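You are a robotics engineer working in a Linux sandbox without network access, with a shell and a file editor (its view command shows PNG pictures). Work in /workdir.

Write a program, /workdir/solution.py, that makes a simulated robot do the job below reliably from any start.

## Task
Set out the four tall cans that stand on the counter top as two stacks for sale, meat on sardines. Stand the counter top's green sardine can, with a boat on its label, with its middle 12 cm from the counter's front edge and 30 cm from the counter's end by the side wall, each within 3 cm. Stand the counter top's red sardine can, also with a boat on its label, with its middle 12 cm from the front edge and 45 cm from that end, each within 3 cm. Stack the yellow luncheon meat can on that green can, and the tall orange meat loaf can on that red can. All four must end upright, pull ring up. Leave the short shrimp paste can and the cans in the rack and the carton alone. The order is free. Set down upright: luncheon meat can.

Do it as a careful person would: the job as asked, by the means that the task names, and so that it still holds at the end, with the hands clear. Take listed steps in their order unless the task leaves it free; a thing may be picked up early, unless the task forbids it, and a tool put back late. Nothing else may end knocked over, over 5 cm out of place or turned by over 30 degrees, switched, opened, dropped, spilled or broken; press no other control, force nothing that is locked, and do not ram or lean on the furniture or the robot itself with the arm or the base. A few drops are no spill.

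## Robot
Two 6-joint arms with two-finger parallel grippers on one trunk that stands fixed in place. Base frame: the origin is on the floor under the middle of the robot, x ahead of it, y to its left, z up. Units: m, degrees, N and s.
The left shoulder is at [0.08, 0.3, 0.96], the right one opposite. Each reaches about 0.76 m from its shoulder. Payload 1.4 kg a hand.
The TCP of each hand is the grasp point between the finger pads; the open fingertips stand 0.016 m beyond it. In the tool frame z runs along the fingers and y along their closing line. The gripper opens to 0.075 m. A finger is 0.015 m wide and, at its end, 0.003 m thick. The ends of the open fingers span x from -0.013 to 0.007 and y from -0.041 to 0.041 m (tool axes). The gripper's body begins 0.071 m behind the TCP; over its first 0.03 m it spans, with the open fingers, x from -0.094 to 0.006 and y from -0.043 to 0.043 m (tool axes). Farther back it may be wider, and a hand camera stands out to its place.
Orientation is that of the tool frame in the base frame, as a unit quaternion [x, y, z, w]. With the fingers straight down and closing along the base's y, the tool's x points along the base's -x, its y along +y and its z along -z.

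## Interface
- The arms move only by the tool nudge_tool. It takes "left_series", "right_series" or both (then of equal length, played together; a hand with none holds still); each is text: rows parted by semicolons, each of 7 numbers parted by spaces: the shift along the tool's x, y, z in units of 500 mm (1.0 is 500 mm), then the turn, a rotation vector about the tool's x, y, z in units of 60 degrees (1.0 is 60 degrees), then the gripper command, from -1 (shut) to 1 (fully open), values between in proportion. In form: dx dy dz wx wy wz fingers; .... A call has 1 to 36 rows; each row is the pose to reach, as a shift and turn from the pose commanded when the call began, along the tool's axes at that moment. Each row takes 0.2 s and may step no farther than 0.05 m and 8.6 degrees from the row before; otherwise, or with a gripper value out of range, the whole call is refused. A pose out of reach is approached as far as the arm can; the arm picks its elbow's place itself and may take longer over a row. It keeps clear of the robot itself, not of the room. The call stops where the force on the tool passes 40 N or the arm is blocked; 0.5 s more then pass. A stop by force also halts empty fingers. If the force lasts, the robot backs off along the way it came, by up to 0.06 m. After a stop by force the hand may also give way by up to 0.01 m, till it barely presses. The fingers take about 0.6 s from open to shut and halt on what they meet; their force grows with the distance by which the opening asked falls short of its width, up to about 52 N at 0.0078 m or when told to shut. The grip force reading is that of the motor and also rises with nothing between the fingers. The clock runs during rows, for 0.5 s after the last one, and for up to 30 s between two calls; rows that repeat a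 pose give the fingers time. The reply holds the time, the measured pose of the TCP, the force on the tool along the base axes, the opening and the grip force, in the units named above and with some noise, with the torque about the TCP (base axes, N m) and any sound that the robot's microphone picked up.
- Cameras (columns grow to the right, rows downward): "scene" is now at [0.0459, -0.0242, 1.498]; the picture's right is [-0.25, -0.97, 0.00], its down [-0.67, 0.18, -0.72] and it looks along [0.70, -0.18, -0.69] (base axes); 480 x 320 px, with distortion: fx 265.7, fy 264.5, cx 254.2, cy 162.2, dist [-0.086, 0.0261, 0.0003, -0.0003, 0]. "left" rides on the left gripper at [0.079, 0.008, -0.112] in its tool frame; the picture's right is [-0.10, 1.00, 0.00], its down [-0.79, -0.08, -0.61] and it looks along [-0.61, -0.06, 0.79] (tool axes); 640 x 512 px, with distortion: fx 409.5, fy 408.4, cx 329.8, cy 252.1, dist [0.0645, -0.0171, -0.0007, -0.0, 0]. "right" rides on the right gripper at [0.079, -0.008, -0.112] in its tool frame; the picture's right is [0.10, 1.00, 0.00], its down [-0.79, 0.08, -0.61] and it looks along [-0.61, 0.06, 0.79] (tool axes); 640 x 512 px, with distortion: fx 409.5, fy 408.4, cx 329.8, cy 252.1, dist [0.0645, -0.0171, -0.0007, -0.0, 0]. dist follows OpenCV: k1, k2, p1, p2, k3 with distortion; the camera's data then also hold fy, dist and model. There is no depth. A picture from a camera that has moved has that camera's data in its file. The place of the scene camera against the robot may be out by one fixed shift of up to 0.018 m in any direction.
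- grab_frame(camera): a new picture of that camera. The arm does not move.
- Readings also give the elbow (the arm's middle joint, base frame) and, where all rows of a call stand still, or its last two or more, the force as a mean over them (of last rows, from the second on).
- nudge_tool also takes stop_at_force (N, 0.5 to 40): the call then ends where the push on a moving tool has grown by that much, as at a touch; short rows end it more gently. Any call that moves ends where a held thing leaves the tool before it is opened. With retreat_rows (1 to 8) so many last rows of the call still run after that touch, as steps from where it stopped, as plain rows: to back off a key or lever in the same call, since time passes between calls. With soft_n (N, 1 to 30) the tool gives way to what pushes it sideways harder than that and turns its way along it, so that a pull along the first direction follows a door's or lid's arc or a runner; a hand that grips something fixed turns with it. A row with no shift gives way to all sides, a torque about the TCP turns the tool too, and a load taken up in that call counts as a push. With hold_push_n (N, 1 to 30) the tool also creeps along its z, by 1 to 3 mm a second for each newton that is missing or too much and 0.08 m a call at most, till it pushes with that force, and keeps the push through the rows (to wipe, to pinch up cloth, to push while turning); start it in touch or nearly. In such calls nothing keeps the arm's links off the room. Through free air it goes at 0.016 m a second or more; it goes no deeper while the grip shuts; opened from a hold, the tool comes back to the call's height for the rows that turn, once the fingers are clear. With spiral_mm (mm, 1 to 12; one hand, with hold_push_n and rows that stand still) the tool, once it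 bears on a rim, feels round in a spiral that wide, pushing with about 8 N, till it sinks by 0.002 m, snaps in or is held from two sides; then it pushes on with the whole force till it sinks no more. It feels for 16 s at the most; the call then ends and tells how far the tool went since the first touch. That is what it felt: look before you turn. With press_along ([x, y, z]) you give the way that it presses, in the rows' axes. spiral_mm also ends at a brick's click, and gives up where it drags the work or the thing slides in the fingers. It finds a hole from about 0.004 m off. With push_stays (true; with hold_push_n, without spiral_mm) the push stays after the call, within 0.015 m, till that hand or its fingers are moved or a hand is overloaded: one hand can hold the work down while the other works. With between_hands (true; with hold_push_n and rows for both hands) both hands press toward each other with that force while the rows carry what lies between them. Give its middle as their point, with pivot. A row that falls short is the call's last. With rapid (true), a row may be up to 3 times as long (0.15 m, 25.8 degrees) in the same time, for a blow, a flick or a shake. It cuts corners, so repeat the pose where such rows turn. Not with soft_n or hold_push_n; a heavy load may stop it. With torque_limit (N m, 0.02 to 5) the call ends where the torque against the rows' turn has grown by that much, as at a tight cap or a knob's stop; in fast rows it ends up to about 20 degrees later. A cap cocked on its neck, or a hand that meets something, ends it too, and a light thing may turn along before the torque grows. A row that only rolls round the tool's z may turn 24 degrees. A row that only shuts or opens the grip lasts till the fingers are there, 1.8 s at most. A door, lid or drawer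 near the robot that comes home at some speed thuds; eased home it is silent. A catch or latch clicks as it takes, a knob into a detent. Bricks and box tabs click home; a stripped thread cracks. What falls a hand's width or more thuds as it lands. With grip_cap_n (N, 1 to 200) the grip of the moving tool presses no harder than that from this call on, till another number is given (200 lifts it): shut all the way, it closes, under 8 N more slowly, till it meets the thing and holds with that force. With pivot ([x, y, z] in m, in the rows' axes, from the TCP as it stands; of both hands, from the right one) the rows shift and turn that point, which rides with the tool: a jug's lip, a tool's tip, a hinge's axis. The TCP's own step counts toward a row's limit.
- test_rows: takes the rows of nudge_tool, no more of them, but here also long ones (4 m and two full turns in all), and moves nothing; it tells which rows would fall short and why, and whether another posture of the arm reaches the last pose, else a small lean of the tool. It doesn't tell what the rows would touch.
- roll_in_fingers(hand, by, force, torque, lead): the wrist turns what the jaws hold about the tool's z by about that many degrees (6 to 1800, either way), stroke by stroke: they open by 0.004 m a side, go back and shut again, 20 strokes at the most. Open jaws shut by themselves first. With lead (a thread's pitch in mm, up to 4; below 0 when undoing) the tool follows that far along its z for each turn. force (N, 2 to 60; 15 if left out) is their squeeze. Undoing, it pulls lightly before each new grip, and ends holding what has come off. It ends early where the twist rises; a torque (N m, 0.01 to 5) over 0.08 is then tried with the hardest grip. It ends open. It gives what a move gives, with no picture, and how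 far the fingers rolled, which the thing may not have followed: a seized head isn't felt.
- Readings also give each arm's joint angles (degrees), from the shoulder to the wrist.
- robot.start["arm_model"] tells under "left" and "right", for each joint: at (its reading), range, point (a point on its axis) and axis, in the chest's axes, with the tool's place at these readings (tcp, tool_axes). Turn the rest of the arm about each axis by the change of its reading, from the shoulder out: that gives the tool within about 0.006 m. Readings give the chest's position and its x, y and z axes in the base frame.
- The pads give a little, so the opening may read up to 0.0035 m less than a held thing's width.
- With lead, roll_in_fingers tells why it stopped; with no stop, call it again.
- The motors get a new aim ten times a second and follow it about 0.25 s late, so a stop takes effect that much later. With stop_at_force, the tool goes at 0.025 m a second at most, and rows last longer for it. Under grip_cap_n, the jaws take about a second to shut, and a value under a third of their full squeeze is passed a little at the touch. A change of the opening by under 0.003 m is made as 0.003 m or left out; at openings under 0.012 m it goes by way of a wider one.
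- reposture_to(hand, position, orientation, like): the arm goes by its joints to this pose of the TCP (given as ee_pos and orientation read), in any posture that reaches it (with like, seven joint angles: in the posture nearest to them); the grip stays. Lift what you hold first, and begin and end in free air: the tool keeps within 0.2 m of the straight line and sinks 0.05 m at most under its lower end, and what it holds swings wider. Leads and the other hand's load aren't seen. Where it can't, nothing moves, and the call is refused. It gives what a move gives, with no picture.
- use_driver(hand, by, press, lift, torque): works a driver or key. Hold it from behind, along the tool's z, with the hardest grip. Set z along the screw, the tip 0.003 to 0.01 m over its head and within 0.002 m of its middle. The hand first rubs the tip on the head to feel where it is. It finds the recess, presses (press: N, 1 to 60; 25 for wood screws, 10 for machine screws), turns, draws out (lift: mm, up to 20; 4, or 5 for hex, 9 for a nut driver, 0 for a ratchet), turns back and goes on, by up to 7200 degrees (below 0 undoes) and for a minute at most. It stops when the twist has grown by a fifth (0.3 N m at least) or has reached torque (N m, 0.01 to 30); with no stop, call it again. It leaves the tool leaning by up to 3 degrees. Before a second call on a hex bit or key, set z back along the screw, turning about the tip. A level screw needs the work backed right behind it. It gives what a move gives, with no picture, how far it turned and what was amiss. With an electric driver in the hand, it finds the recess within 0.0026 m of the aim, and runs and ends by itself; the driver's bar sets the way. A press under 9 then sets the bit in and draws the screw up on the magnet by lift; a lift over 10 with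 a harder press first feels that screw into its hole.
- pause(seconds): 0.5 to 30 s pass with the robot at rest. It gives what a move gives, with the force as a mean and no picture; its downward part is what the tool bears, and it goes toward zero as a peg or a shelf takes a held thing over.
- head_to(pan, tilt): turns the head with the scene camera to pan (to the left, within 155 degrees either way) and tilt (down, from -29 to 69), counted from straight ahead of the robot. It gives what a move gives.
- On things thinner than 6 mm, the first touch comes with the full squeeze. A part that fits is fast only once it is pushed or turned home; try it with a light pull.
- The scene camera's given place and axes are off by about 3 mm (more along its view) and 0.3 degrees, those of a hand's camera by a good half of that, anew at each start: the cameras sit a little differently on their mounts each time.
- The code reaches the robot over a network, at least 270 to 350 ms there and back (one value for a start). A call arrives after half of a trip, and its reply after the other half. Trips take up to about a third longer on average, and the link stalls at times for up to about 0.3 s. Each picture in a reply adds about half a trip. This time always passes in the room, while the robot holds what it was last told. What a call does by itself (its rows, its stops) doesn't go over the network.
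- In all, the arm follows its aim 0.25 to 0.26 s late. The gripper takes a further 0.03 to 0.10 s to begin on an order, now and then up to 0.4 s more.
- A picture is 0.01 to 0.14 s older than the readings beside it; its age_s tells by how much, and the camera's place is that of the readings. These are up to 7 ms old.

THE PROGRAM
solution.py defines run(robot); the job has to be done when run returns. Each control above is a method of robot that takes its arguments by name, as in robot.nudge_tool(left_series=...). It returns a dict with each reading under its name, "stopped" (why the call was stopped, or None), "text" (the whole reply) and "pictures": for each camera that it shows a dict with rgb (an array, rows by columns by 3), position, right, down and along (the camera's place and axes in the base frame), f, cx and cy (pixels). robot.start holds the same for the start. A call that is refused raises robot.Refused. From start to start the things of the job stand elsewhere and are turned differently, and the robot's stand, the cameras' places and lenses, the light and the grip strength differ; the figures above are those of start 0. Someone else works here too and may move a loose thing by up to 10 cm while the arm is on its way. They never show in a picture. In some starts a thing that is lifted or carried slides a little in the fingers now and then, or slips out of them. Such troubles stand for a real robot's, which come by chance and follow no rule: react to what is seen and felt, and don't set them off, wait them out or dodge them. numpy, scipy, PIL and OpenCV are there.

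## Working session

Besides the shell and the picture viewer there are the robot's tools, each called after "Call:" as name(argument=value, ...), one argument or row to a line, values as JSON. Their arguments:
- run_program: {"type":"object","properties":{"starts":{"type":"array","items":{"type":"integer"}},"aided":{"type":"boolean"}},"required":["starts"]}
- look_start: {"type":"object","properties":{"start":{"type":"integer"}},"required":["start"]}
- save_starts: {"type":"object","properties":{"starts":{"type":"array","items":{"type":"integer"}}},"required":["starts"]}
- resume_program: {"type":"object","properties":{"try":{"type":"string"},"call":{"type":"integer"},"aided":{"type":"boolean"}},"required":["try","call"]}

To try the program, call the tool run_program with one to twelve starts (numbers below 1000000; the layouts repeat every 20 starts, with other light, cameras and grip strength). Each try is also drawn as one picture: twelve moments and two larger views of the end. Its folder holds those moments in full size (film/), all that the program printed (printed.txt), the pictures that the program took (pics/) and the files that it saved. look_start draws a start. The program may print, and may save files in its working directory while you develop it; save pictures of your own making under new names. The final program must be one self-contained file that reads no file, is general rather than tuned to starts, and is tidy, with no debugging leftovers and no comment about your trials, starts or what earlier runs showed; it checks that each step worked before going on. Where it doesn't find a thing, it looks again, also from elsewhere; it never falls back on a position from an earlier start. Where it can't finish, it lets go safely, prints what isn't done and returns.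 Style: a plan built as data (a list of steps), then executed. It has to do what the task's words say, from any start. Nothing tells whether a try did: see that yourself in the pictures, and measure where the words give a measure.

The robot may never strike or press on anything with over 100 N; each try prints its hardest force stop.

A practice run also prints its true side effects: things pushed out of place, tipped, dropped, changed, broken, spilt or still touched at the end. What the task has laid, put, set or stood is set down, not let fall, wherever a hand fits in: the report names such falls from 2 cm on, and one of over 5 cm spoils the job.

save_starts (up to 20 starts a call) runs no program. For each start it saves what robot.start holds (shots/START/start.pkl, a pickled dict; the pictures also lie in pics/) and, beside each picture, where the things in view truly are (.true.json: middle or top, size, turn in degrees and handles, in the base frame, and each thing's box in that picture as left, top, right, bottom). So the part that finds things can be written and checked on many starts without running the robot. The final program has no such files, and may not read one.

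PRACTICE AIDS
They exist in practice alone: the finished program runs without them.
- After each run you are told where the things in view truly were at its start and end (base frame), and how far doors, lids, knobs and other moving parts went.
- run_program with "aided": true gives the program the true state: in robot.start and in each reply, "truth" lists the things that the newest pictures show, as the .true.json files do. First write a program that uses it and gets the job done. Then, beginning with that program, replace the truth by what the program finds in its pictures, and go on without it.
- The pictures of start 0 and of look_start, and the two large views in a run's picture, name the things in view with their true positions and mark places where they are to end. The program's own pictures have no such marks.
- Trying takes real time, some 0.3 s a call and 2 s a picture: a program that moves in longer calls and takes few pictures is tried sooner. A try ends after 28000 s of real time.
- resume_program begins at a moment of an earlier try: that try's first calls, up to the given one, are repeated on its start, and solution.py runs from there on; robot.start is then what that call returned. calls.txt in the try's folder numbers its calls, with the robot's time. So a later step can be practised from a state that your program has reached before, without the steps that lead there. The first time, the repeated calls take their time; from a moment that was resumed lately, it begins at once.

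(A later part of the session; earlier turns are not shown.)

```bash
cd /workdir; cat src/e_job.py
```

```text
# ---------------------------------------------------------------- the job

MOST_MOVES = 20
HEAD_POSES = [(-14, 46), (-5, 50), (-22, 52), (3, 44), (-10, 38)]
LOOKOUTS = [(0.30, 30), (0.10, 5)]  # how far out a hand goes to look for a can, and how far it turns inward
LEAST_MATCH = {"green": 0.6, "red": 0.78, "yellow": 0.7, "orange": 0.9}


class Job:
    def __init__(self, robot):
        self.robot = robot
        readings = dict(robot.start)
        self.hands = [Hand(robot, side, readings) for side in ("left", "right")]
        self.counter = self.scene = None
        self.cans = {}          # where each can was last seen or set down
        self.found = set()      # those that a camera saw in the last survey
        self.rough = set()      # those whose place only a hand's camera has told
        self.carried = None

    # ---- finding things

    def look_at_scene(self):
        self.scene = SceneView(self.robot.grab_frame(camera="scene")["pictures"]["scene"])

    def find_counter(self):
        """Turn the head until two pictures agree on the counter's corner."""
        earlier = []
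        for pan, tilt in HEAD_POSES:
            self.robot.head_to(pan=pan, tilt=tilt)
            self.look_at_scene()
            counter = self.scene.find_counter()
            if counter and any(np.linalg.norm(counter.corner - corner) < 0.015 for corner in earlier):
                self.counter = counter
                return
            earlier += [counter.corner] if counter else []
        raise Trouble("the counter's corner was not found")

    def note(self, name, can):
        """Keep a can's new place.  Where the ring of a lying can is stays known only while it lies as it did."""
        before = self.cans.get(name)
        if not can.upright:
            alike = before.axis @ can.axis if before and apart(before, can) < 0.04 else 0
            can = Can(can.centre, can.axis * np.copysign(1, alike), ring_known=abs(alike) > 0.8 and before.ring_known)
        self.cans[name] = can

    def glance(self, names, least_change=0.0):
        """Note where the scene camera sees these cans now, and tell which of them it sees."""
        self.look_at_scene()
        seen = set()
        for name in names:
            ranked = []
            for can, quality in self.scene.search(self.scene.like(name), self.counter):
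                supported = can.foot[2] < COUNTER_Z + HEIGHT / 2 or any(
                    apart(can, self.cans[other].above) < RADIUS for other in self.cans.keys() - {name})
                unmoved = name in self.cans and apart(can, self.cans[name]) < 0.015
                quality += 0.12 * unmoved - 0.05 * (not can.upright)
                if supported and quality > LEAST_MATCH[name]:
                    ranked.append((quality, can))
            if ranked:
                can = max(ranked, key=lambda match: match[0])[1]
                if name not in self.cans or apart(can, self.cans[name]) >= max(least_change, 0.012 * can_on(self.cans, name)):
                    self.note(name, can)
                    self.rough.discard(name)
                seen.add(name)
        return seen

    def find_short_can(self):
        """The shrimp paste can has the colour of the meat loaf can, and is only to be kept clear of."""
        colour = self.scene.like("orange")
        self.scene.paint(colour, self.cans["orange"].centre + lattice(*[[-0.03, 0.03]] * 2, [-0.045, 0.045]), 0)
        can, quality = self.scene.search(colour, self.counter, SHORT_HEIGHT, (-0.024, 0.006))[0]
        if quality > 0.9:
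            self.cans["short"] = can

    def missing(self):
        return [name for name in NAMES if name not in self.found]

    def look_with_hand(self, hand, outward, turn):
        self.travel(hand, Pose(np.array([0.30, outward * hand.outward, 1.11]), tool_frame(-turn * hand.outward, 41)))
        view = hand.view()
        for name in self.missing():
            can = view.search(name, self.counter)
            if can:
                self.found.add(name)
                if name not in self.cans or apart(can, self.cans[name]) > 0.035:
                    self.note(name, can)
                    self.rough.add(name)
        self.travel(hand, self.park_pose(hand))

    def survey(self):
        """Find the cans; look for a hidden one again, and then with the hands."""
        self.found = self.glance(NAMES)
        if "orange" in self.found:
            self.find_short_can()
        if self.missing():
            self.found |= self.glance(self.missing())
        for outward, turn in LOOKOUTS:
            for hand in self.hands:
                if self.missing():
                    self.look_with_hand(hand, outward, turn)

    def sidings(self):
        """Those places for a can to wait at which the scene camera last saw bare."""
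        places = [self.counter.place(*spot) for spot in SIDINGS]
        ring = RADIUS * heading(np.arange(0, 360, 30))
        return [place for place in places
                if self.scene.read(self.scene.bare, self.scene.project(place.foot + ring)).mean() > 0.6]

    # ---- getting about

    def other(self, hand):
        return self.hands[1 - self.hands.index(hand)]

    def obstacles(self, hand):
        return [self.counter, self.other(hand).obstacle(), *self.cans.values()]

    @staticmethod
    def room(hand, poses, obstacles, held=None):
        """The hand's least distance from the obstacles at each pose; -1 out of reach."""
        centres, radii, reached = hand.shape(poses, held)
        gaps = np.min([(thing.distance(centres) - radii).min(-1) for thing in obstacles], axis=0)
        return np.where(reached, gaps, -1)

    def roomiest(self, hand, paths, count):
        """Which of so many joined paths is short and has room to spare; a held can stays low, and off the edge."""
        room = self.room(hand, paths, self.obstacles(hand), hand.held).reshape(count, -1)[:, 1:]
        tcps = paths.tcp.reshape(count, -1, 3)
        toll = 1 + 40 * np.maximum(1 - room / AMPLE_ROOM, 0) ** 2
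        if hand.held:
            toll += 8 * (tcps[:, 1:, 2] - tcps[..., 2].min()) + 4 * ramp(self.counter.measure(tcps[:, 1:])[0], 0.09, 0.03)
        best = np.argmin(toll.mean(-1) * np.linalg.norm(np.diff(tcps, axis=1), axis=-1).sum(-1))
        return best, room[best].min() >= min(0, room[best, 0])

    def travel(self, hand, goal):
        start = hand.pose()
        ends = np.array([start.tcp, goal.tcp])
        low, high = np.sort(ends[:, 2])
        ways = [[]] + [np.c_[ends[:, :2], [z, z]] for z in (low, high, high + 0.05, high + 0.10, high + 0.15)]
        ways += [np.c_[[ends[:, :2].mean(0) + offset] * 2, ends[:, 2]]
                 for offset in lattice(*[np.linspace(-0.12, 0.12, 7)] * 2)]
        best, clear = self.roomiest(hand, joined([route(start, goal, vias, count=30) for vias in ways]), len(ways))
        if not clear:
            raise Trouble(f"the {hand.side} hand has no clear way")
        hand.follow(route(start, goal, ways[best], step=0.018 if hand.held else 0.028))

    def back_off(self, hand):
        """Leave a can that stands between the fingers, backward or upward."""
        pose = hand.pose()
        ways = [route(pose, end, count=9) for end in (pose.back(0.11), pose.shifted(0.11 * UP))]
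        hand.follow(ways[self.roomiest(hand, joined(ways), len(ways))[0]])

    # ---- handling

    def sight(self, hand, name, doubt):
        """Find the can with the hand's camera, and correct the hand's place by it."""
        can, view = self.cans[name], hand.view()
        seen = view.locate(name, can, doubt)
        if seen is None:
            del self.cans[name]
            raise Trouble(f"the {hand.side} hand's camera does not see the {NAMES[name]}")
        if name in self.rough:
            self.note(name, resting(seen))
        elif apart(seen, can) > 0.016:
            self.glance([name], 0.008)
            if self.cans[name] is not can or apart(seen, can) > 3.5 * doubt:
                raise Trouble(f"the {NAMES[name]} has moved")
        hand.correct(seen, self.cans[name], CAMERA_AXIS)
        return view, seen

    def check_grip(self, hand):
        """Make sure that the can is between the fingers, and see how it sits there."""
        if not hand.grips:
            raise Trouble(f"the {NAMES[self.carried]} is not in the fingers")
        pose, view = hand.pose(), hand.view()
        seen = view.locate_held(self.carried, pose.carry(hand.held))
        if seen:
            hand.held = pose.relative(seen)
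        return view

    def take(self, hand, name, grip, turn):
        def target(distance=0):
            return nearing(grip, self.cans[name], turn, distance)

        # From its end, little of a can's label is to be seen once the hand is close.
        end_on = abs(grip.axis @ CAMERA_AXIS) > 0.8
        self.travel(hand, target(LOOKS[0]))
        self.sight(hand, name, 0.016)
        for distance in LOOKS[1:-1] if end_on else LOOKS[1:]:
            hand.go(target(distance))
            view, seen = self.sight(hand, name, 0.006)
        if not self.cans[name].ring_known:
            assumed = self.cans[name]
            self.cans[name] = lying(assumed.centre, np.sign(view.ring_direction(seen) @ assumed.axis) * assumed.axis)
            if self.cans[name].axis @ assumed.axis < 0:
                raise Trouble("its pull ring is at the other end")
        if end_on:
            hand.go(target(LOOKS[-1]))
        hand.settle(target(LOOKS[-1]), 0.004)
        hand.go(target(), step=0.012)
        hand.settle(target(), 0.004)
        if not end_on and not hand.view().shows(name, self.cans[name]):
            raise Trouble(f"the {NAMES[name]} has moved")
        hand.set_fingers(-1)
        can, self.carried = self.cans.pop(name), name
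        hand.held = hand.pose().relative(can)
        self.check_grip(hand)
        hand.correct(hand.pose().carry(hand.held), can, CLOSING_AXIS)
        hand.proven_shift = hand.shift
        self.glance(NAMES.keys() - {name}, 0.015)
        hand.go(hand.pose().shifted(HOVER * UP), step=0.008)

    def placing(self, hand, goal):
        """The best pose for a hand to set its can down at the goal; the can may lean a little if it has to."""
        for lean in (0, 3, -3, 6, -6):
            grip = Can(hand.held.centre, Rotation.from_rotvec(lean * CLOSING_AXIS, degrees=True).apply(hand.held.axis))
            effort, turn = Lanes(hand, grip, goal).easiest(self.obstacles(hand))
            if effort < HOPELESS and not crowded(self.cans.values(), goal):
                return holding(grip, goal, turn)
        raise Trouble("there is no room where the can is to go")

    def watching_post(self, watcher, base, hovering):
        """A pose from which the free hand's camera sees the stack, well aside of the other hand."""
        stack = self.cans[base].centre
        azimuths = np.arange(-80, 81, 5.0)
        poses = Pose(stack - 0.13 * heading(azimuths) + 0.085 * UP, tool_frame(azimuths, 52))
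        centres, radii, _ = self.other(watcher).shape(joined([hovering.back(d) for d in (0, 0.06, 0.12)]))
        holder = Balls(centres.reshape(-1, 3), np.tile(radii, len(centres)))
        room = self.room(watcher, poses, [self.counter, holder, *self.cans.values()])
        sight_lines = np.linspace(stack, stack - 0.27 * heading(azimuths), 20)
        clear = np.min([can.distance(sight_lines).min(0) for name, can in self.cans.items() if name != base], axis=0)
        aside = watcher.outward * (np.degrees(np.arctan2(hovering.tool[1, 2], hovering.tool[0, 2])) - azimuths)
        merit = np.minimum(room, 0.04) + np.minimum(clear, 0.04) - 0.0003 * np.abs(aside - 70)
        if room.max() < 0.015:
            raise Trouble(f"the {watcher.side} hand has no place to watch from")
        return poses[np.argmax(np.where(room < 0.015, -np.inf, merit))]

    def misplacement(self, hand, base):
        """How far the held can is from where the hand takes it to be, judged against the can under it.

        Each camera judges well across its line of sight only; the two hands look from different sides.
        """
        own, under = self.check_grip(hand), self.cans[base]
        believed, watching = hand.pose().carry(hand.held), self.other(hand).view()
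        seen_under = watching.locate(base, under, 0.016)
        if seen_under is None:
            raise Trouble(f"the {NAMES[base]} is not seen from the side")
        lean = Rotation.from_rotvec(np.cross(under.axis, seen_under.axis))
        expected = Can(seen_under.top + lean.apply(believed.centre - under.top), lean.apply(believed.axis))
        seen = watching.locate(self.carried, expected, 0.005, FOOT, swing=2)
        if seen is None:
            raise Trouble(f"the {NAMES[self.carried]} is not seen over the {NAMES[base]}")
        sight, error = unit(seen.foot - watching.position), seen.foot - expected.foot
        weight = np.eye(3) - 0.98 * np.outer(sight, sight)
        pull, weight = weight @ error, weight + 0.03 * np.eye(3)
        own.hide(believed)
        rim = own.locate_rim(Can(under.centre - np.linalg.solve(weight, pull), UP))
        if rim:
            side = unit(np.cross(UP, rim.centre - own.position))
            pull, weight = pull + side * (side @ (under.centre - rim.centre)), weight + np.outer(side, side)
        return np.linalg.solve(weight, pull)

    def stack(self, hand, base, pose):
        """Line the held can up with the base and bring it down rim on rim; a few millimetres off, it would lean."""
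        goal, descents = self.cans[base].above, 0
        for attempt in range(12):
            hand.shift = hand.shift + self.misplacement(hand, base)
            if swung(pose, hand.held, goal):
                raise Trouble(f"the {NAMES[self.carried]} has swung in the fingers")
            off = hand.pose().tcp - seated(hand.pose(), hand.held, goal).tcp
            aside, gap = np.linalg.norm(off[:2]) - 0.0002 * attempt, off[2]
            if descents and aside < 0.004 and (gap < 0.0045 or descents == 3):
                return
            if aside < (0.004 if descents else 0.0025) and gap < 2 * CLOSE:
                hand.go(seated(pose, hand.held, goal).shifted(-(0.001 + 0.0025 * descents) * UP), free=False)
                descents += 1
                continue
            if gap < CLOSE / 2:
                hand.go(hand.pose().shifted((CLOSE - gap) * UP), free=False)
            hand.settle(seated(pose, hand.held, goal).shifted(CLOSE * UP))
            descents = 0
        raise Trouble(f"the {NAMES[self.carried]} could not be lined up with the {NAMES[base]}")

    def let_go(self, hand):
        if hand.held:
            self.cans[self.carried] = resting(hand.pose().carry(hand.held))
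        hand.release()
        self.back_off(hand)

    def put(self, hand, goal, base=None):
        watcher = self.other(hand)
        self.check_grip(hand)
        if base and apart(goal, self.cans[base].above) > 0.01:
            raise Trouble(f"the {NAMES[base]} has moved")
        if base and hand.held.centre @ hand.held.axis < -0.03:
            raise Trouble(f"the {NAMES[self.carried]} has slid too far down in the fingers")
        for _ in range(3):
            pose = self.placing(hand, goal)
            hovering = seated(pose, hand.held, goal).shifted(HOVER * UP)
            journeys = [(hand, hovering)]
            if base:
                # The watching hand goes first, unless the other is still where it has to be.
                post = self.watching_post(watcher, base, hovering)
                journeys.insert(int(self.room(watcher, joined([post]), [hand.obstacle()])[0] < 0.02), (watcher, post))
            for journey in journeys:
                self.travel(*journey)
            self.check_grip(hand)
            if not swung(pose, hand.held, goal):
                break
        if base:
            self.stack(hand, base, pose)
        else:
            hand.lower(seated(pose, hand.held, goal))
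        self.let_go(hand)

    def make(self, move):
        self.take(move.hand, move.can, move.grip, move.turn)
        self.put(move.hand, move.goal, move.base)

    # ---- before and after a move

    @staticmethod
    def park_pose(hand):
        return Pose(np.array([0.30, 0.34 * hand.outward, 1.12]), tool_frame(-5 * hand.outward, 55))

    def raise_hands(self):
        for hand in self.hands:
            start = hand.pose()
            if start.tcp[2] < 0.98:
                hand.go(start.shifted((1.0 - start.tcp[2]) * UP), step=0.025)
            hand.go(self.park_pose(hand), step=0.02)

    def abandon(self, hand):
        """Set the held can down where it is, else at a siding, else on whatever is under it."""
        hand.go(hand.pose().shifted(0.012 * UP), free=False)
        self.check_grip(hand)
        here = resting(hand.pose().carry(hand.held), most_level=0)
        for goal in [here, *sorted(self.sidings(), key=lambda siding: apart(siding, here))]:
            if hand.grips and self.counter.measure(goal.centre)[0] > 0.05 and not crowded(self.cans.values(), goal):
                self.attempt("set the can down there", self.put, hand, goal)
        if hand.grips:
            here = resting(hand.pose().carry(hand.held), most_level=0)
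            hand.lower(seated(hand.pose(), hand.held, here.above if crowded(self.cans.values(), here) else here))

    def park(self, hand):
        """Let go of what the hand still holds, and clear the counter."""
        if hand.grips:
            self.attempt("set the can down again", self.abandon, hand)
        if hand.fingers < 0:
            self.let_go(hand)
        elif any(can.distance(hand.pose().tcp) < 0.04 for can in self.cans.values()):
            self.back_off(hand)
        if np.linalg.norm(hand.pose().tcp - self.park_pose(hand).tcp) > 0.06:
            self.travel(hand, self.park_pose(hand))
        hand.shift = hand.proven_shift

    def attempt(self, purpose, action, *arguments):
        """Whether the action went through."""
        try:
            action(*arguments)
            return True
        except (Trouble, self.robot.Refused) as trouble:
            print(f"Could not {purpose}: {trouble}.")
            return False

    def withdraw(self):
        """Park both hands; the one that has no can goes first, to make room."""
        for hand in sorted(self.hands, key=lambda hand: hand.fingers < 0):
            any(self.attempt(f"park the {hand.side} hand", self.park, hand) for _ in range(3))

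    def execute(self, plan, left):
        """Make moves until all steps hold; left keeps those that do not."""
        self.raise_hands()
        self.find_counter()
        failed = []
        for made in range(MOST_MOVES + 1):
            self.attempt("look everywhere", self.survey)
            left[:] = [step for step in plan if not (step.concerns() <= self.found and step.holds(self.counter, self.cans))]
            steps = [step for step in plan if step.concerns() <= self.cans.keys()]
            planner = Planner(steps, self.counter, self.hands, self.sidings(), failed)
            _, move = planner.easiest_way(tuple(self.cans.items()))
            if move is None or made == MOST_MOVES:
                return
            if not self.attempt(f"move the {NAMES[move.can]}", self.make, move):
                failed.append(move)
            self.withdraw()


def run(robot):
    job, left = Job(robot), list(PLAN)
    job.attempt("go on", job.execute, PLAN, left)
    for step in left:
        print(f"Not done: {step}.")
    if not left:
        print("Both stacks stand.")
```

```bash
cd /workdir; cat my/dbg.py; cat my/edit.py; cat my/fits.py; ls runs; cat runs/013_start34/trace.txt | head -150
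```

```text
# ---- development wrapper (not part of the final program)
import pickle as _pk, traceback as _tb, copy as _cp
_LOG = []
_run = run
MOST_MOVES = 16
DROP = False
def _pr(*a):
    open('trace.txt', 'a').write(' '.join(map(str, a)) + '\n')
def _mm(v): return np.round(np.asarray(v) * 1000, 1).tolist()
class _Spy:
    def __init__(s, r):
        s.r = r; s.start = r.start; s.Refused = r.Refused; s.true = {}; s.tilt = {}; s.t = 0; s.held = None; s.corner = None
        s.upd(r.start)
    def upd(s, rep):
        s.t = rep.get('time_s', s.t)
        T = rep.get('truth') or []
        boats = sorted([t for t in T if t['name'].startswith('boat')], key=lambda t: t['centre'][1])
        for t in T:
            n = t['name']
            if n == 'counter top': s.corner = np.array(t['top']) - [0.282, 0.618, 0]
            if n.startswith('boat'):
                if 'green' not in s.true or 'red' not in s.true:
                    if len(boats) < 2: continue
                    k = 'green' if t is boats[0] else 'red'
                else:
                    k = min(('green', 'red'), key=lambda k: np.linalg.norm(s.true[k] - t['centre']))
                    if s.held in ('green', 'red') and np.linalg.norm(s.true[k] - t['centre']) > 0.004: k = s.held
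            elif n.startswith('lunch'): k = 'yellow'
            elif n.startswith('meat'): k = 'orange'
            else: continue
            if k in s.true and k != s.held and (np.linalg.norm(s.true[k] - t['centre']) > 0.003 or abs(s.tilt[k] - t['tilt']) > 3):
                _say('   TRUE moved', k, _mm(s.true[k]), '->', _mm(t['centre']), t['tilt'])
            s.true[k] = np.array(t['centre']); s.tilt[k] = t['tilt']
    def __getattr__(s, name):
        f = getattr(s.r, name)
        def call(**kw):
            rep = f(**kw); s.upd(rep)
            _LOG.append((name, kw, {k: v for k, v in rep.items() if k != 'pictures'}))
            return rep
        return call
_S = [None]
def _say(*a):
    _pr('%.0fs' % (_S[0].t if _S[0] else 0), *a); print('%.0fs' % (_S[0].t if _S[0] else 0), *a)
_fit = HandView.fit
def _fit2(self, name, expected, *a):
    r = _fit(self, name, expected, *a); S = _S[0]
    can, ql, qe = self.last
    _LOG.append(('fit', dict(picture=self.picture, tcp=self.tcp, tool=self.tool, opening=2 * self.half_opening, name=name, expected=(expected.centre, expected.axis), args=a[:3], part=(a[3].span, a[3].ends) if len(a) > 3 else None,
                             body=self.body > 0.5, found=(can.centre, can.axis), q=(ql, qe), true=_cp.deepcopy(S.true), tilt=dict(S.tilt), t=S.t, ok=r is not None), None))
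    _pr('  fit', name, 'OK' if r else 'NONE', 'd', _mm(can.centre - expected.centre), 'tilt', np.round(np.degrees(can.axis[:2]), 1).tolist(), 'q %.2f %.2f' % (ql, qe), 'vs true', _mm(can.centre - S.true[name]) if name in S.true else '', S.tilt.get(name))
    return r
HandView.fit = _fit2
_follow = Hand.follow
def _follow2(self, path, free=True):
    p0 = self.pose()
    try: _follow(self, path, free)
    finally:
        p = self.pose()
        _pr('%.0fs' % _S[0].t, self.side, 'move', _mm(path.tcp[-1] - p0.tcp), 'err', _mm(p.tcp - path.tcp[-1]), np.round(Rotation.from_matrix(p.tool @ path.tool[-1].T).as_rotvec(degrees=True), 1).tolist(), 'shift', _mm(self.shift), 'op', self.opening, '' if free else 'NF')
Hand.follow = _follow2
_rim = HandView.locate_rim
def _rim2(self, expected):
    r = _rim(self, expected); S = _S[0]
    _LOG.append(('rim', dict(picture=self.picture, tcp=self.tcp, tool=self.tool, opening=2 * self.half_opening, expected=(expected.centre, expected.axis), body=self.body > 0.5, found=r and (r.centre, r.axis), true=_cp.deepcopy(S.true), t=S.t), None))
    _pr('  rim', _mm(r.centre - expected.centre) if r else 'NONE')
    return r
HandView.locate_rim = _rim2
_glance = Job.glance
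def _glance2(self, names, least=0.0):
    before = dict(self.cans); seen = _glance(self, names, least); S = _S[0]
    _LOG.append(('scene', dict(names=list(names), least=least, counter=(self.counter.corner, self.counter.inward, self.counter.lengthwise), before={k: (c.centre, c.axis) for k, c in before.items()}, picture=self.scene.picture, true=_cp.deepcopy(S.true), tilt=dict(S.tilt), corner=S.corner, t=S.t), None))
    _pr('GLANCE', least, 'unseen', set(names) - seen, {k: (_mm(self.counter.measure(c.centre)), int(1000 * c.centre[2])) for k, c in self.cans.items() if c is not before.get(k)})
    return seen
Job.glance = _glance2
_take = Job.take
def _take2(self, hand, name, grip, azimuth, *a):
    _pr('TAKE', name, hand.side, 'az', azimuth, 'pitch', round(np.degrees(np.arctan2(-grip.axis[0], -grip.axis[2]))))
    _take(self, hand, name, grip, azimuth, *a)
Job.take = _take2
_mis = Job.misplacement
def _mis2(self, hand, base):
    e = _mis(self, hand, base); S = _S[0]; c = hand.pose().carry(hand.held); u = self.cans[base]
    if S.true: _pr('  MIS', _mm(e), 'foot off', _mm(c.foot + e - u.top), 'centre off', _mm(c.centre + e - u.top - UP * HEIGHT / 2), 'true', _mm(S.true[self.carried] - S.true[base] - UP * HEIGHT), S.tilt[self.carried])
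    else: _pr('  MIS', _mm(e), 'foot off', _mm(c.foot + e - u.top))
    return e
Job.misplacement = _mis2
_att = Job.attempt
def _att2(self, purpose, action, *a):
    def act(*a):
        try: action(*a)
        except Trouble as t: _pr('TROUBLE', purpose, t); raise
    return _att(self, purpose, act, *a)
Job.attempt = _att2
_setf = Hand.set_fingers
def _setf2(self, c):
    S = _S[0]
    if c < 0 and S.true and self.fingers > 0: S.held = min(S.true, key=lambda k: np.linalg.norm(S.true[k] - self.read_pose().tcp))
    b = S.true.get(S.held); bt = S.tilt.get(S.held)
    _setf(self, c)
    if S.held: _pr('FINGERS', c, S.held, _mm(b), bt, '->', _mm(S.true[S.held]), S.tilt[S.held], 'op', self.opening, 'twist', np.round(Rotation.from_matrix(self.twist).as_rotvec(degrees=True), 1).tolist())
    if c > 0: S.held = None
Hand.set_fingers = _setf2
_ring = HandView.ring_direction
def _ring2(self, can):
    r = _ring(self, can); _say('RING', round(float(self.last_ring), 3), 'near' if r @ (self.position - can.centre) > 0 else 'far')
    _LOG.append(('ring', dict(picture=self.picture, tcp=self.tcp, tool=self.tool, opening=2 * self.half_opening, can=(can.centre, can.axis), t=_S[0].t), None))
    return r
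HandView.ring_direction = _ring2
_put = Job.put; _drops = [0]
def _put2(self, hand, goal, base=None):
    S = _S[0]; _pr('PUT', self.carried, _mm(self.counter.measure(goal.centre)), goal.axis.round(2), base)
    if any(t > 60 for t in S.tilt.values()): _drops[0] = 9
    if DROP and base and _drops[0] < 4:
        _drops[0] += 1; _say('DROP', self.carried); p = hand.pose()
        d = unit((goal.centre - p.tcp) * [1, 1, 0]); hand.go(p.shifted(0.09 * UP)); p = hand.pose()
        hand.go(p.shifted(-0.02 * d)); rows = ';'.join('%f %f %f 0 0 0 %d' % (*(d * 0.02 * k @ hand.aim.tool / 0.5), 1 if k > 1 else -1) for k in (1, 2, 3, 4))
        hand.readings.update(self.robot.nudge_tool(**{hand.side + '_series': rows})); hand.aim = hand.read_pose(); hand.set_fingers(-1)
    _put(self, hand, goal, base)
Job.put = _put2
def run(robot):
    S = _S[0] = _Spy(robot)
    try: _run(S)
    except Exception: print(_tb.format_exc()[-900:])
    finally:
        if S.corner is not None and len(S.true) == 4:
            T = S.true
            print('END t %.0f green' % S.t, _mm((T['green'] - S.corner - [0.12, 0.30, 0])[:2]), 'red', _mm((T['red'] - S.corner - [0.12, 0.45, 0])[:2]), 'y-g', _mm(T['yellow'] - T['green']), 'o-r', _mm(T['orange'] - T['red']), list(S.tilt.values()))
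        _pk.dump(_LOG, open('log.pkl', 'wb'))
def edit(p,*pairs):
    s=open(p).read()
    for a,b in pairs:
        assert s.count(a)==1,(p,a,s.count(a))
        s=s.replace(a,b)
    open(p,'w').write(s)
import sys,glob,time; sys.path.insert(0,'my')
from sol import *
from t_hand import outline
import pickle
def load(run):
    return [e[1] for e in pickle.load(open(f'runs/{run}/log.pkl','rb')) if e[0]=='fit']
def view(f):
    v=HandView(f['picture'],f['tcp'],f['tool'],f['opening']); v.body=f['body'].astype(np.float32); return v
def tile(v,cans,text,size=330,half=None):
    c=np.clip(v.project(cans[0][0].centre),(half or 0)*0.8,None); half=half or max(70,0.075*v.picture['f']/np.linalg.norm(cans[0][0].centre-v.position))
    S=3; im=cv2.resize(v.picture['rgb'][:,:,::-1],None,fx=S,fy=S,interpolation=cv2.INTER_CUBIC)
    m=cv2.resize(v.body,None,fx=S,fy=S)>0.5; im[m]=im[m]//2+np.uint8([70,0,0])
    for can,col in cans: outline(im,v,can,col,S)
    k=size/(2*half*S); M=np.array([[-k,0,size/2+k*c[0]*S],[0,-k,size/2+k*c[1]*S]])
    im=cv2.warpAffine(cv2.GaussianBlur(im,(0,0),max(0.3/k,0.1)),M,(size,size)); cv2.putText(im,text,(3,14),0,0.42,(255,255,255),1); return im
def sheet(ims,n=6):
    while len(ims)%n: ims.append(ims[0]*0)
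    cv2.imwrite('my/a.png',np.vstack([np.hstack(ims[i:i+n]) for i in range(0,len(ims),n)]))
if __name__=='__main__':
    F=load(sys.argv[1]); ims=[]
    for i in map(int,sys.argv[2:]):
        f=F[i]; v=view(f); ims.append(tile(v,[(Can(*f['found']),(255,0,255)),(Can(*f['expected']),(0,255,255))],'%d %s %.2f %.2f'%(i,f['name'],*f['q'])))
    sheet(ims)
002_start1
003_start1
004_start4
005_start0
005_start10
005_start2
005_start3
005_start5
005_start7
005_start8
005_start9
006_start0
006_start1
006_start4
006_start6
007_start0
007_start1
007_start4
007_start6
008_start0
008_start1
008_start4
008_start6
009_start1
009_start11
009_start12
009_start14
009_start16
009_start18
010_start13
010_start17
010_start19
010_start20
010_start21
010_start25
010_start34
010_start36
011_start34
012_start34
013_start34
269s left move [13.9, 17.4, -20.1] err [-0.5, 2.5, 0.9] [-0.2, 0.0, 0.5] shift [0.0, 0.0, 0.0] op 0.0746 
271s right move [-6.7, 9.2, 3.0] err [-2.8, 1.7, -1.7] [-0.1, 0.3, 0.2] shift [0.0, 0.0, 0.0] op 0.0749 
GLANCE 0.0 unseen set() {'green': ([192.0, 203.9], 963), 'red': ([131.1, 452.6], 963), 'yellow': ([240.7, 305.1], 963), 'orange': ([189.3, 349.4], 947)}
TAKE yellow left az -30.0 pitch 55
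290s left move [157.0, -326.8, -76.6] err [-1.2, 1.3, 1.5] [0.1, -0.0, 0.3] shift [0.0, 0.0, 0.0] op 0.0746 
  fit yellow OK d [6.7, -26.1, 26.8] tilt [-0.5, 1.2] q 0.58 0.25 vs true [6.4, -17.5, 26.6] 0
GLANCE 0.008 unseen set() {}
294s left move [47.0, -49.6, 2.2] err [1.2, 0.8, 2.4] [-0.1, -0.2, 0.2] shift [-6.8, 25.8, -26.6] op 0.0746 
  fit yellow OK d [-2.4, 0.4, -3.7] tilt [-0.8, 1.1] q 0.64 0.27 vs true [-2.7, 9.0, -4.0] 0
297s left move [27.8, -18.0, -24.5] err [0.7, -1.1, 2.0] [-0.3, -0.3, -0.1] shift [-4.7, 25.0, -22.9] op 0.0746 
  fit yellow OK d [-1.9, 4.7, -4.7] tilt [-0.6, -0.9] q 0.64 0.22 vs true [-2.2, 13.4, -5.0] 0
300s left move [20.4, -8.2, -20.6] err [-0.5, 1.6, 0.4] [0.1, 0.1, 0.1] shift [-2.5, 20.8, -18.1] op 0.0746 
  fit yellow OK d [4.0, -1.8, 2.2] tilt [-2.4, 1.9] q 0.55 0.25 vs true [3.6, 6.8, 1.9] 0
304s left move [4.6, -3.2, 1.8] err [-1.3, -0.1, -1.2] [0.2, 0.2, -0.1] shift [-6.5, 22.4, -20.3] op 0.0746 
306s left move [32.4, -17.9, -17.2] err [0.6, -1.1, 0.6] [-0.1, -0.4, 0.1] shift [-6.5, 22.4, -20.3] op 0.0746 
FINGERS -1 yellow [578.0, -63.0, 964.0] 0 -> [579.0, -60.0, 964.0] 0 op 0.0504 twist [-0.3, 0.0, 0.4]
  fit yellow OK d [-9.0, 5.6, 32.3] tilt [2.0, -2.5] q 0.83 0.29 vs true [-10.5, 11.1, 32.0] 0
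GLANCE 0.015 unseen {'orange'} {}
313s left move [0.0, 0.0, 24.0] err [0.7, 0.7, -0.9] [0.0, 0.0, 0.0] shift [3.4, 16.5, -51.9] op 0.0504 
PUT yellow [190.0, 620.0] [0. 0. 1.] None
  fit yellow OK d [1.3, -0.9, -19.1] tilt [-1.6, -0.7] q 0.91 0.29 vs true [3.5, 2.1, -14.3] 0
TROUBLE move the luncheon meat can the left hand has no clear way
318s left move [0.0, 0.0, 12.0] err [-4.0, 3.3, -19.1] [1.5, 1.9, -0.0] shift [3.4, 16.5, -51.9] op 0.0504 NF
  fit yellow OK d [-1.3, 1.1, 7.6] tilt [-0.6, -0.8] q 0.74 0.26 vs true [6.4, 1.6, -6.1] 2
PUT yellow [100.0, 210.0] [0. 0. 1.] None
  fit yellow OK d [-2.0, 2.6, 2.7] tilt [-5.2, 3.1] q 0.80 0.27 vs true [4.1, 2.9, -3.5] 2
TROUBLE set the can down there the left hand has no clear way
PUT yellow [190.0, 130.0] [0. 0. 1.] None
  fit yellow OK d [1.2, 0.8, -0.4] tilt [-2.4, 1.2] q 0.89 0.26 vs true [4.7, 2.6, -3.9] 2
TROUBLE set the can down there there is no room where the can is to go
PUT yellow [120.0, 130.0] [0. 0. 1.] None
  fit yellow OK d [1.1, 0.4, -0.0] tilt [-3.2, 1.3] q 0.81 0.26 vs true [5.1, 1.9, -3.9] 2
TROUBLE set the can down there there is no room where the can is to go
PUT yellow [100.0, 540.0] [0. 0. 1.] None
  fit yellow OK d [0.6, 0.7, -0.0] tilt [-3.1, 1.2] q 0.82 0.26 vs true [5.3, 1.8, -3.9] 2
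TROUBLE set the can down there the left hand has no clear way
TROUBLE set the can down again the can met nothing to stand on
332s    TRUE moved orange [525.0, -17.0, 947.0] -> [504.0, 4.0, 947.0] 90
FINGERS 1 yellow [568.0, -51.0, 975.0] 2 -> [576.0, -59.0, 964.0] 0 op 0.0749 twist [-0.3, -2.2, 0.5]
335s left move [-86.2, 50.0, 49.0] err [-0.7, 2.0, -0.9] [0.6, 0.7, 0.3] shift [3.4, 16.5, -51.9] op 0.0749 
341s left move [-203.8, 348.5, 114.0] err [1.8, -0.5, -4.2] [-0.2, 0.2, -0.6] shift [3.4, 16.5, -51.9] op 0.0749 
GLANCE 0.0 unseen set() {'green': ([192.0, 203.9], 963), 'red': ([131.1, 452.6], 963), 'orange': ([166.1, 373.0], 947), 'yellow': ([238.5, 309.7], 963)}
TAKE red left az -30.0 pitch 55
354s left move [45.3, -176.3, -71.7] err [2.2, 0.4, -0.5] [0.0, -0.1, 0.6] shift [3.4, 16.5, -51.9] op 0.0749 
  fit red OK d [12.9, -2.8, -22.0] tilt [-2.0, 0.5] q 0.86 0.37 vs true [13.2, 6.5, -22.2] 0
GLANCE 0.008 unseen set() {}
358s left move [49.3, -26.2, -44.4] err [-0.2, -1.0, 0.2] [-0.1, -0.2, -0.1] shift [-9.2, 19.8, -29.9] op 0.0749 
  fit red OK d [-5.9, 0.7, -5.8] tilt [-1.9, 0.7] q 0.85 0.37 vs true [-5.7, 9.9, -6.0] 0
361s left move [25.4, -16.6, -24.3] err [0.7, 0.9, 0.7] [0.2, 0.0, 0.1] shift [-3.2, 19.4, -24.1] op 0.0749 
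  fit red OK d [0.8, -2.1, -6.3] tilt [-1.6, 0.2] q 0.92 0.33 vs true [1.0, 7.1, -6.5] 0
364s left move [23.2, -16.8, -20.7] err [-1.3, 0.7, -1.2] [-0.1, 0.2, -0.1] shift [-3.8, 21.8, -17.9] op 0.0749 
  fit red OK d [-3.8, 1.1, -1.4] tilt [-1.5, 1.4] q 0.90 0.33 vs true [-3.5, 10.4, -1.6] 0
368s left move [28.8, -17.4, -18.6] err [1.3, -0.6, 2.7] [0.2, -0.3, -0.2] shift [-0.1, 20.5, -16.5] op 0.0749 
FINGERS -1 red [468.0, 84.0, 964.0] 0 -> [469.0, 84.0, 964.0] 0 op 0.0515 twist [0.1, -2.2, -0.1]
  fit red OK d [-4.2, 3.5, -1.9] tilt [-5.1, 3.0] q 0.92 0.38 vs true [-5.2, 12.4, -2.1] 0
GLANCE 0.015 unseen set() {}
376s left move [0.0, 0.0, 24.0] err [1.3, -0.5, -1.5] [0.0, 0.0, 0.0] shift [5.2, 16.8, -15.6] op 0.0515 
PUT red [100.0, 210.0] [0. 0. 1.] None
  fit red OK d [0.4, 0.7, 0.1] tilt [-1.5, 0.8] q 0.91 0.38 vs true [-0.5, 8.7, 1.4] 0
383s left move [-32.3, -242.0, 1.1] err [0.1, -0.3, 5.9] [-0.6, -0.4, 0.1] shift [5.2, 16.8, -15.6] op 0.0515 
  fit red OK d [0.7, 0.6, -0.3] tilt [-0.1, 0.7] q 0.92 0.39 vs true [-6.6, 4.2, 3.3] 2
387s left move [-0.3, 0.4, -21.6] err [1.2, -1.8, -2.4] [-0.1, -0.2, -0.1] shift [5.2, 16.8, -15.6] op 0.0515 NF
389s left move [-1.2, 1.8, -1.6] err [1.2, -2.2, 0.6] [-0.4, -0.4, 0.2] shift [5.2, 16.8, -15.6] op 0.0515 NF
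390s left move [-1.2, 2.2, -4.6] err [3.5, -1.6, 5.1] [-1.0, -0.6, 0.2] shift [5.2, 16.8, -15.6] op 0.0515 NF
391s left move [-3.5, 1.6, -9.1] err [1.4, -3.3, 9.0] [-1.4, -1.1, -0.1] shift [5.2, 16.8, -15.6] op 0.0515 NF
393s left move [0.0, 0.0, -2.0] err [0.8, -0.9, 2.6] [-0.6, -0.4, 0.0] shift [5.2, 16.8, -15.6] op 0.0515 NF
FINGERS 1 red [447.0, -157.0, 964.0] 1 -> [447.0, -157.0, 964.0] 0 op 0.0749 twist [0.2, 2.2, -0.1]
398s left move [-83.3, 49.8, 54.1] err [-2.2, 2.4, -8.1] [1.3, 0.7, 0.1] shift [5.2, 16.8, -15.6] op 0.0749 
402s left move [-66.4, 451.3, 89.9] err [0.9, -1.0, -3.9] [-0.6, 0.2, -0.3] shift [5.2, 16.8, -15.6] op 0.0749 
GLANCE 0.0 unseen {'green'} {'orange': ([166.1, 372.6], 947), 'yellow': ([238.5, 309.4], 963), 'red': ([109.7, 209.1], 963)}
GLANCE 0.0 unseen {'green'} {}
407s left move [-0.9, -39.0, -6.1] err [0.6, -0.3, 0.3] [-0.4, -0.0, 0.3] shift [5.2, 16.8, -15.6] op 0.0749 
  fit green OK d [20.2, -32.5, -14.5] tilt [-2.3, -1.3] q 0.77 0.52 vs true [12.1, 26.1, -14.7] 0
411s left move [-0.6, 40.3, 9.7] err [-0.7, 0.7, 1.5] [0.1, -0.5, 0.5] shift [5.2, 16.8, -15.6] op 0.0749 
TAKE orange right az -7.5 pitch 135
429s right move [87.5, 290.0, -71.5] err [-4.6, 0.7, -0.9] [0.2, 0.4, 0.3] shift [0.0, 0.0, 0.0] op 0.0749 
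  fit orange OK d [7.3, -9.5, -3.2] tilt [41.1, 39.9] q 0.78 0.33 vs true [6.4, -0.3, -3.2] 90
433s right move [52.4, 5.5, -28.7] err [-1.4, 0.8, -1.1] [0.3, 0.3, 0.2] shift [-7.1, 9.4, 3.4] op 0.0749 
  fit orange OK d [1.8, -0.4, 0.3] tilt [41.8, 39.2] q 0.71 0.32 vs true [1.0, 8.8, 0.3] 90
436s right move [33.7, 13.5, -21.0] err [-0.6, 0.6, 0.5] [0.0, -0.2, 0.3] shift [-9.0, 9.8, 3.1] op 0.0749 
  fit orange OK d [2.7, 1.6, -0.7] tilt [41.2, 39.8] q 0.53 0.35 vs true [1.9, 10.8, -0.7] 90
436s RING 0.059 far
440s right move [24.8, 13.5, -18.6] err [-0.2, 0.0, 0.6] [-0.0, -0.1, -0.1] shift [-11.6, 8.3, 3.8] op 0.0749 
441s right move [27.1, 18.5, -24.4] err [0.1, 0.8, 0.8] [-0.1, -0.2, -0.1] shift [-11.6, 8.3, 3.8] op 0.0749 
FINGERS -1 orange [504.0, 4.0, 947.0] 90 -> [506.0, 3.0, 947.0] 90 op 0.0528 twist [-0.1, -0.0, 0.2]
  fit orange OK d [-1.7, -0.4, 12.8] tilt [40.4, 40.4] q 0.12 0.43 vs true [-4.7, 10.0, 12.8] 90
GLANCE 0.015 unseen {'yellow', 'green'} {'red': ([145.9, 196.1], 963)}
449s right move [0.0, 0.0, 24.0] err [0.4, 0.2, -1.8] [0.1, 0.4, 0.1] shift [-10.0, 8.3, -9.1] op 0.0528 
PUT orange [100.0, 540.0] [0. 1. 0.] None
  fit orange NONE d [2.0, -1.0, -9.2] tilt [41.4, 39.4] q 0.07 0.47 vs true [-0.9, 8.9, -7.1] 88
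TROUBLE move the meat loaf can the right hand has no clear way
453s right move [0.0, 0.0, 12.0] err [0.9, 0.5, 0.1] [0.2, -0.1, -0.0] shift [-10.0, 8.3, -9.1] op 0.0528 NF
  fit orange OK d [-0.5, -1.7, -9.2] tilt [41.8, 39.0] q 0.14 0.50 vs true [-3.5, 8.7, -6.9] 88
PUT orange [166.4, 372.1] [ 0.73  0.68 -0.  ] None
  fit orange NONE d [0.0, -0.1, 0.3] tilt [41.9, 38.9] q 0.11 0.52 vs true [-3.4, 8.4, -6.6] 88
461s right move [-0.1, -0.3, -0.8] err [0.1, 1.6, -1.7] [-0.1, -0.1, -0.2] shift [-10.0, 8.3, -9.1] op 0.0528 
  fit orange NONE d [2.3, -0.8, -3.5] tilt [41.6, 39.2] q 0.00 0.37 vs true [-2.9, 10.1, -8.1] 84
465s right move [-0.1, -1.6, -14.3] err [0.9, 0.7, 2.6] [0.4, -0.3, 0.4] shift [-10.0, 8.3, -9.1] op 0.0528 NF
466s right move [-0.9, -0.7, -6.6] err [0.1, 0.9, 2.1] [0.2, -0.3, -0.1] shift [-10.0, 8.3, -9.1] op 0.0528 NF
468s right move [-0.1, -0.9, -6.1] err [0.6, 0.2, 3.9] [0.6, -0.2, 0.5] shift [-10.0, 8.3, -9.1] op 0.0528 NF
469s right move [-0.6, -0.2, -7.9] err [0.1, -0.0, 5.0] [0.3, -0.4, 0.0] shift [-10.0, 8.3, -9.1] op 0.0528 NF
470s right move [-0.1, 0.0, -9.0] err [0.3, -0.3, 5.2] [0.3, -0.4, 0.0] shift [-10.0, 8.3, -9.1] op 0.0528 NF
471s right move [-0.3, 0.3, -9.2] err [1.9, 1.0, 9.5] [0.6, -1.0, 0.0] shift [-10.0, 8.3, -9.1] op 0.0528 NF
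473s right move [-1.9, -1.0, -13.5] err [3.5, 2.0, 13.9] [1.1, -1.6, 0.1] shift [-10.0, 8.3, -9.1] op 0.0528 NF
474s right move [0.0, 0.0, -2.0] err [0.8, 0.8, 3.0] [0.3, -0.3, -0.1] shift [-10.0, 8.3, -9.1] op 0.0528 NF
FINGERS 1 orange [513.0, 5.0, 953.0] 82 -> [504.0, 6.0, 947.0] 90 op 0.0746 twist [-0.1, 2.8, 0.2]
479s right move [0.0, 0.0, 110.0] err [-0.7, -0.7, 2.8] [0.2, -0.2, 0.1] shift [-10.0, 8.3, -9.1] op 0.0746 
483s right move [-211.8, -358.7, 55.6] err [0.8, -1.5, 0.2] [-0.1, -0.2, -0.1] shift [-10.0, 8.3, -9.1] op 0.0746 
GLANCE 0.0 unseen {'green'} {'yellow': ([238.5, 309.4], 963), 'red': ([109.7, 209.5], 963), 'orange': ([166.9, 374.9], 947)}
GLANCE 0.0 unseen {'green'} {}
488s left move [0.3, -41.0, -9.6] err [0.1, 0.2, -0.9] [-0.1, 0.5, -0.3] shift [5.2, 16.8, -15.6] op 0.0749 
  fit green OK d [19.8, -25.3, -15.1] tilt [-1.6, -0.8] q 0.78 0.50 vs true [11.7, 25.3, -15.3] 0
493s left move [-0.1, 39.8, 10.9] err [-0.7, 1.0, 1.2] [-0.0, -0.5, 0.2] shift [5.2, 16.8, -15.6] op 0.0749 
TAKE orange right az -7.5 pitch 135
516s right move [83.0, 296.2, -78.1] err [-1.4, 0.1, -1.6] [-0.0, 0.3, 0.3] shift [-10.0, 8.3, -9.1] op 0.0746 
  fit orange OK d [-2.4, -4.8, -21.9] tilt [42.0, 39.0] q 0.76 0.32 vs true [-2.5, 4.7, -21.9] 90
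GLANCE 0.008 unseen {'orange'} {}
520s right move [39.8, 10.6, -46.6] err [-0.4, -0.5, 1.5] [0.2, -0.0, 0.1] shift [-7.6, 13.1, 12.8] op 0.0746 
  fit orange OK d [1.4, 1.8, 3.4] tilt [41.8, 39.2] q 0.59 0.31 vs true [1.3, 11.3, 3.4] 90
524s right move [32.3, 17.2, -20.5] err [-0.1, 0.8, 0.1] [-0.1, -0.1, -0.2] shift [-9.1, 11.3, 9.4] op 0.0746 
  fit orange OK d [0.2, 0.9, 3.2] tilt [42.1, 38.8] q 0.32 0.34 vs true [0.1, 10.4, 3.2] 90
527s right move [21.8, 12.5, -14.3] err [0.2, -0.0, 1.4] [-0.1, -0.0, 0.2] shift [-9.3, 10.4, 6.1] op 0.0746 
529s right move [26.6, 18.6, -25.2] err [0.6, -0.5, 0.3] [-0.0, 0.3, 0.0] shift [-9.3, 10.4, 6.1] op 0.0746 
FINGERS -1 orange [504.0, 6.0, 947.0] 90 -> [505.0, 4.0, 947.0] 90 op 0.0528 twist [-0.1, 2.8, 0.1]
  fit orange NONE d [1.6, 2.9, 10.6] tilt [40.9, 40.0] q -0.02 0.54 vs true [-0.3, 14.1, 10.7] 90
GLANCE 0.015 unseen {'yellow', 'green'} {}
537s right move [0.0, 0.0, 24.0] err [1.0, 0.6, -4.7] [0.4, 0.3, -0.2] shift [-9.3, 10.4, 6.1] op 0.0528 
PUT orange [100.0, 540.0] [0. 1. 0.] None
  fit orange NONE d [-1.7, -1.6, 10.3] tilt [41.4, 39.5] q -0.00 0.54 vs true [-2.6, 9.3, 11.6] 90
544s right move [-68.8, 164.6, 4.7] err [-1.3, 0.3, 6.1] [0.2, -0.6, 0.1] shift [-9.3, 10.4, 6.1] op 0.0528 
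  fit orange NONE d [0.1, -4.0, 10.2] tilt [-0.4, 57.2] q -0.00 0.58 vs true [-5.6, 11.0, 14.3] 91
548s right move [1.3, -0.3, -22.1] err [0.2, 0.1, 0.0] [0.1, 0.1, 0.1] shift [-9.3, 10.4, 6.1] op 0.0528 NF
550s right move [-0.2, -0.1, -4.0] err [0.8, 1.6, 0.3] [0.4, -0.1, -0.1] shift [-9.3, 10.4, 6.1] op 0.0528 NF
551s right move [-0.8, -1.6, -4.3] err [2.3, 2.7, 3.7] [0.9, -0.7, 0.3] shift [-9.3, 10.4, 6.1] op 0.0528 NF
552s right move [-2.3, -2.7, -7.7] err [1.3, 3.5, 7.9] [1.0, -1.0, 0.2] shift [-9.3, 10.4, 6.1] op 0.0528 NF
554s right move [0.0, 0.0, -2.0] err [0.7, 1.4, 2.6] [0.5, -0.3, -0.1] shift [-9.3, 10.4, 6.1] op 0.0528 NF
FINGERS 1 orange [445.0, 171.0, 947.0] 89 -> [437.0, 171.0, 947.0] 90 op 0.0749 twist [-0.1, 2.8, 0.1]
558s right move [-10.4, -91.0, 62.9] err [-0.3, -0.8, -7.5] [-0.6, 0.8, -0.1] shift [-9.3, 10.4, 6.1] op 0.0749 
564s right move [-129.4, -436.7, 104.7] err [0.5, -0.3, -0.3] [0.3, -0.1, -0.1] shift [-9.3, 10.4, 6.1] op 0.0749 
GLANCE 0.0 unseen {'green'} {'yellow': ([238.9, 309.4], 963), 'red': ([109.7, 209.5], 963), 'orange': ([99.7, 540.5], 947)}
GLANCE 0.0 unseen {'green'} {}
568s left move [0.8, -41.5, -10.0] err [1.1, -0.5, -1.0] [-0.0, 0.5, -0.1] shift [5.2, 16.8, -15.6] op 0.0749 
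  fit green OK d [19.5, -32.2, -14.3] tilt [-2.2, -0.9] q 0.78 0.49 vs true [11.4, 26.4, -14.6] 0
573s left move [-1.1, 40.5, 11.0] err [-1.4, 0.1, 1.1] [0.1, -0.8, 0.0] shift [5.2, 16.8, -15.6] op 0.0749 
TAKE orange left az -7.5 pitch 55
599s left move [83.0, -78.2, -35.0] err [1.4, -0.2, -3.5] [0.2, 0.4, -0.1] shift [5.2, 16.8, -15.6] op 0.0749 
  fit orange OK d [2.8, 8.6, -11.3] tilt [1.4, 57.3] q 0.93 0.35 vs true [2.8, 18.8, -11.3] 90
603s left move [26.2, -14.3, -46.6] err [0.4, -1.5, 1.7] [-0.4, -0.2, -0.1] shift [2.0, 8.3, -4.5] op 0.0749 
  fit orange OK d [-0.9, -3.1, -1.6] tilt [1.2, 57.3] q 0.93 0.38 vs true [-1.0, 7.1, -1.6] 90
606s left move [13.8, -20.1, -36.3] err [-0.1, 0.1, -0.5] [-0.1, -0.0, 0.1] shift [2.6, 11.4, -3.0] op 0.0749 
```

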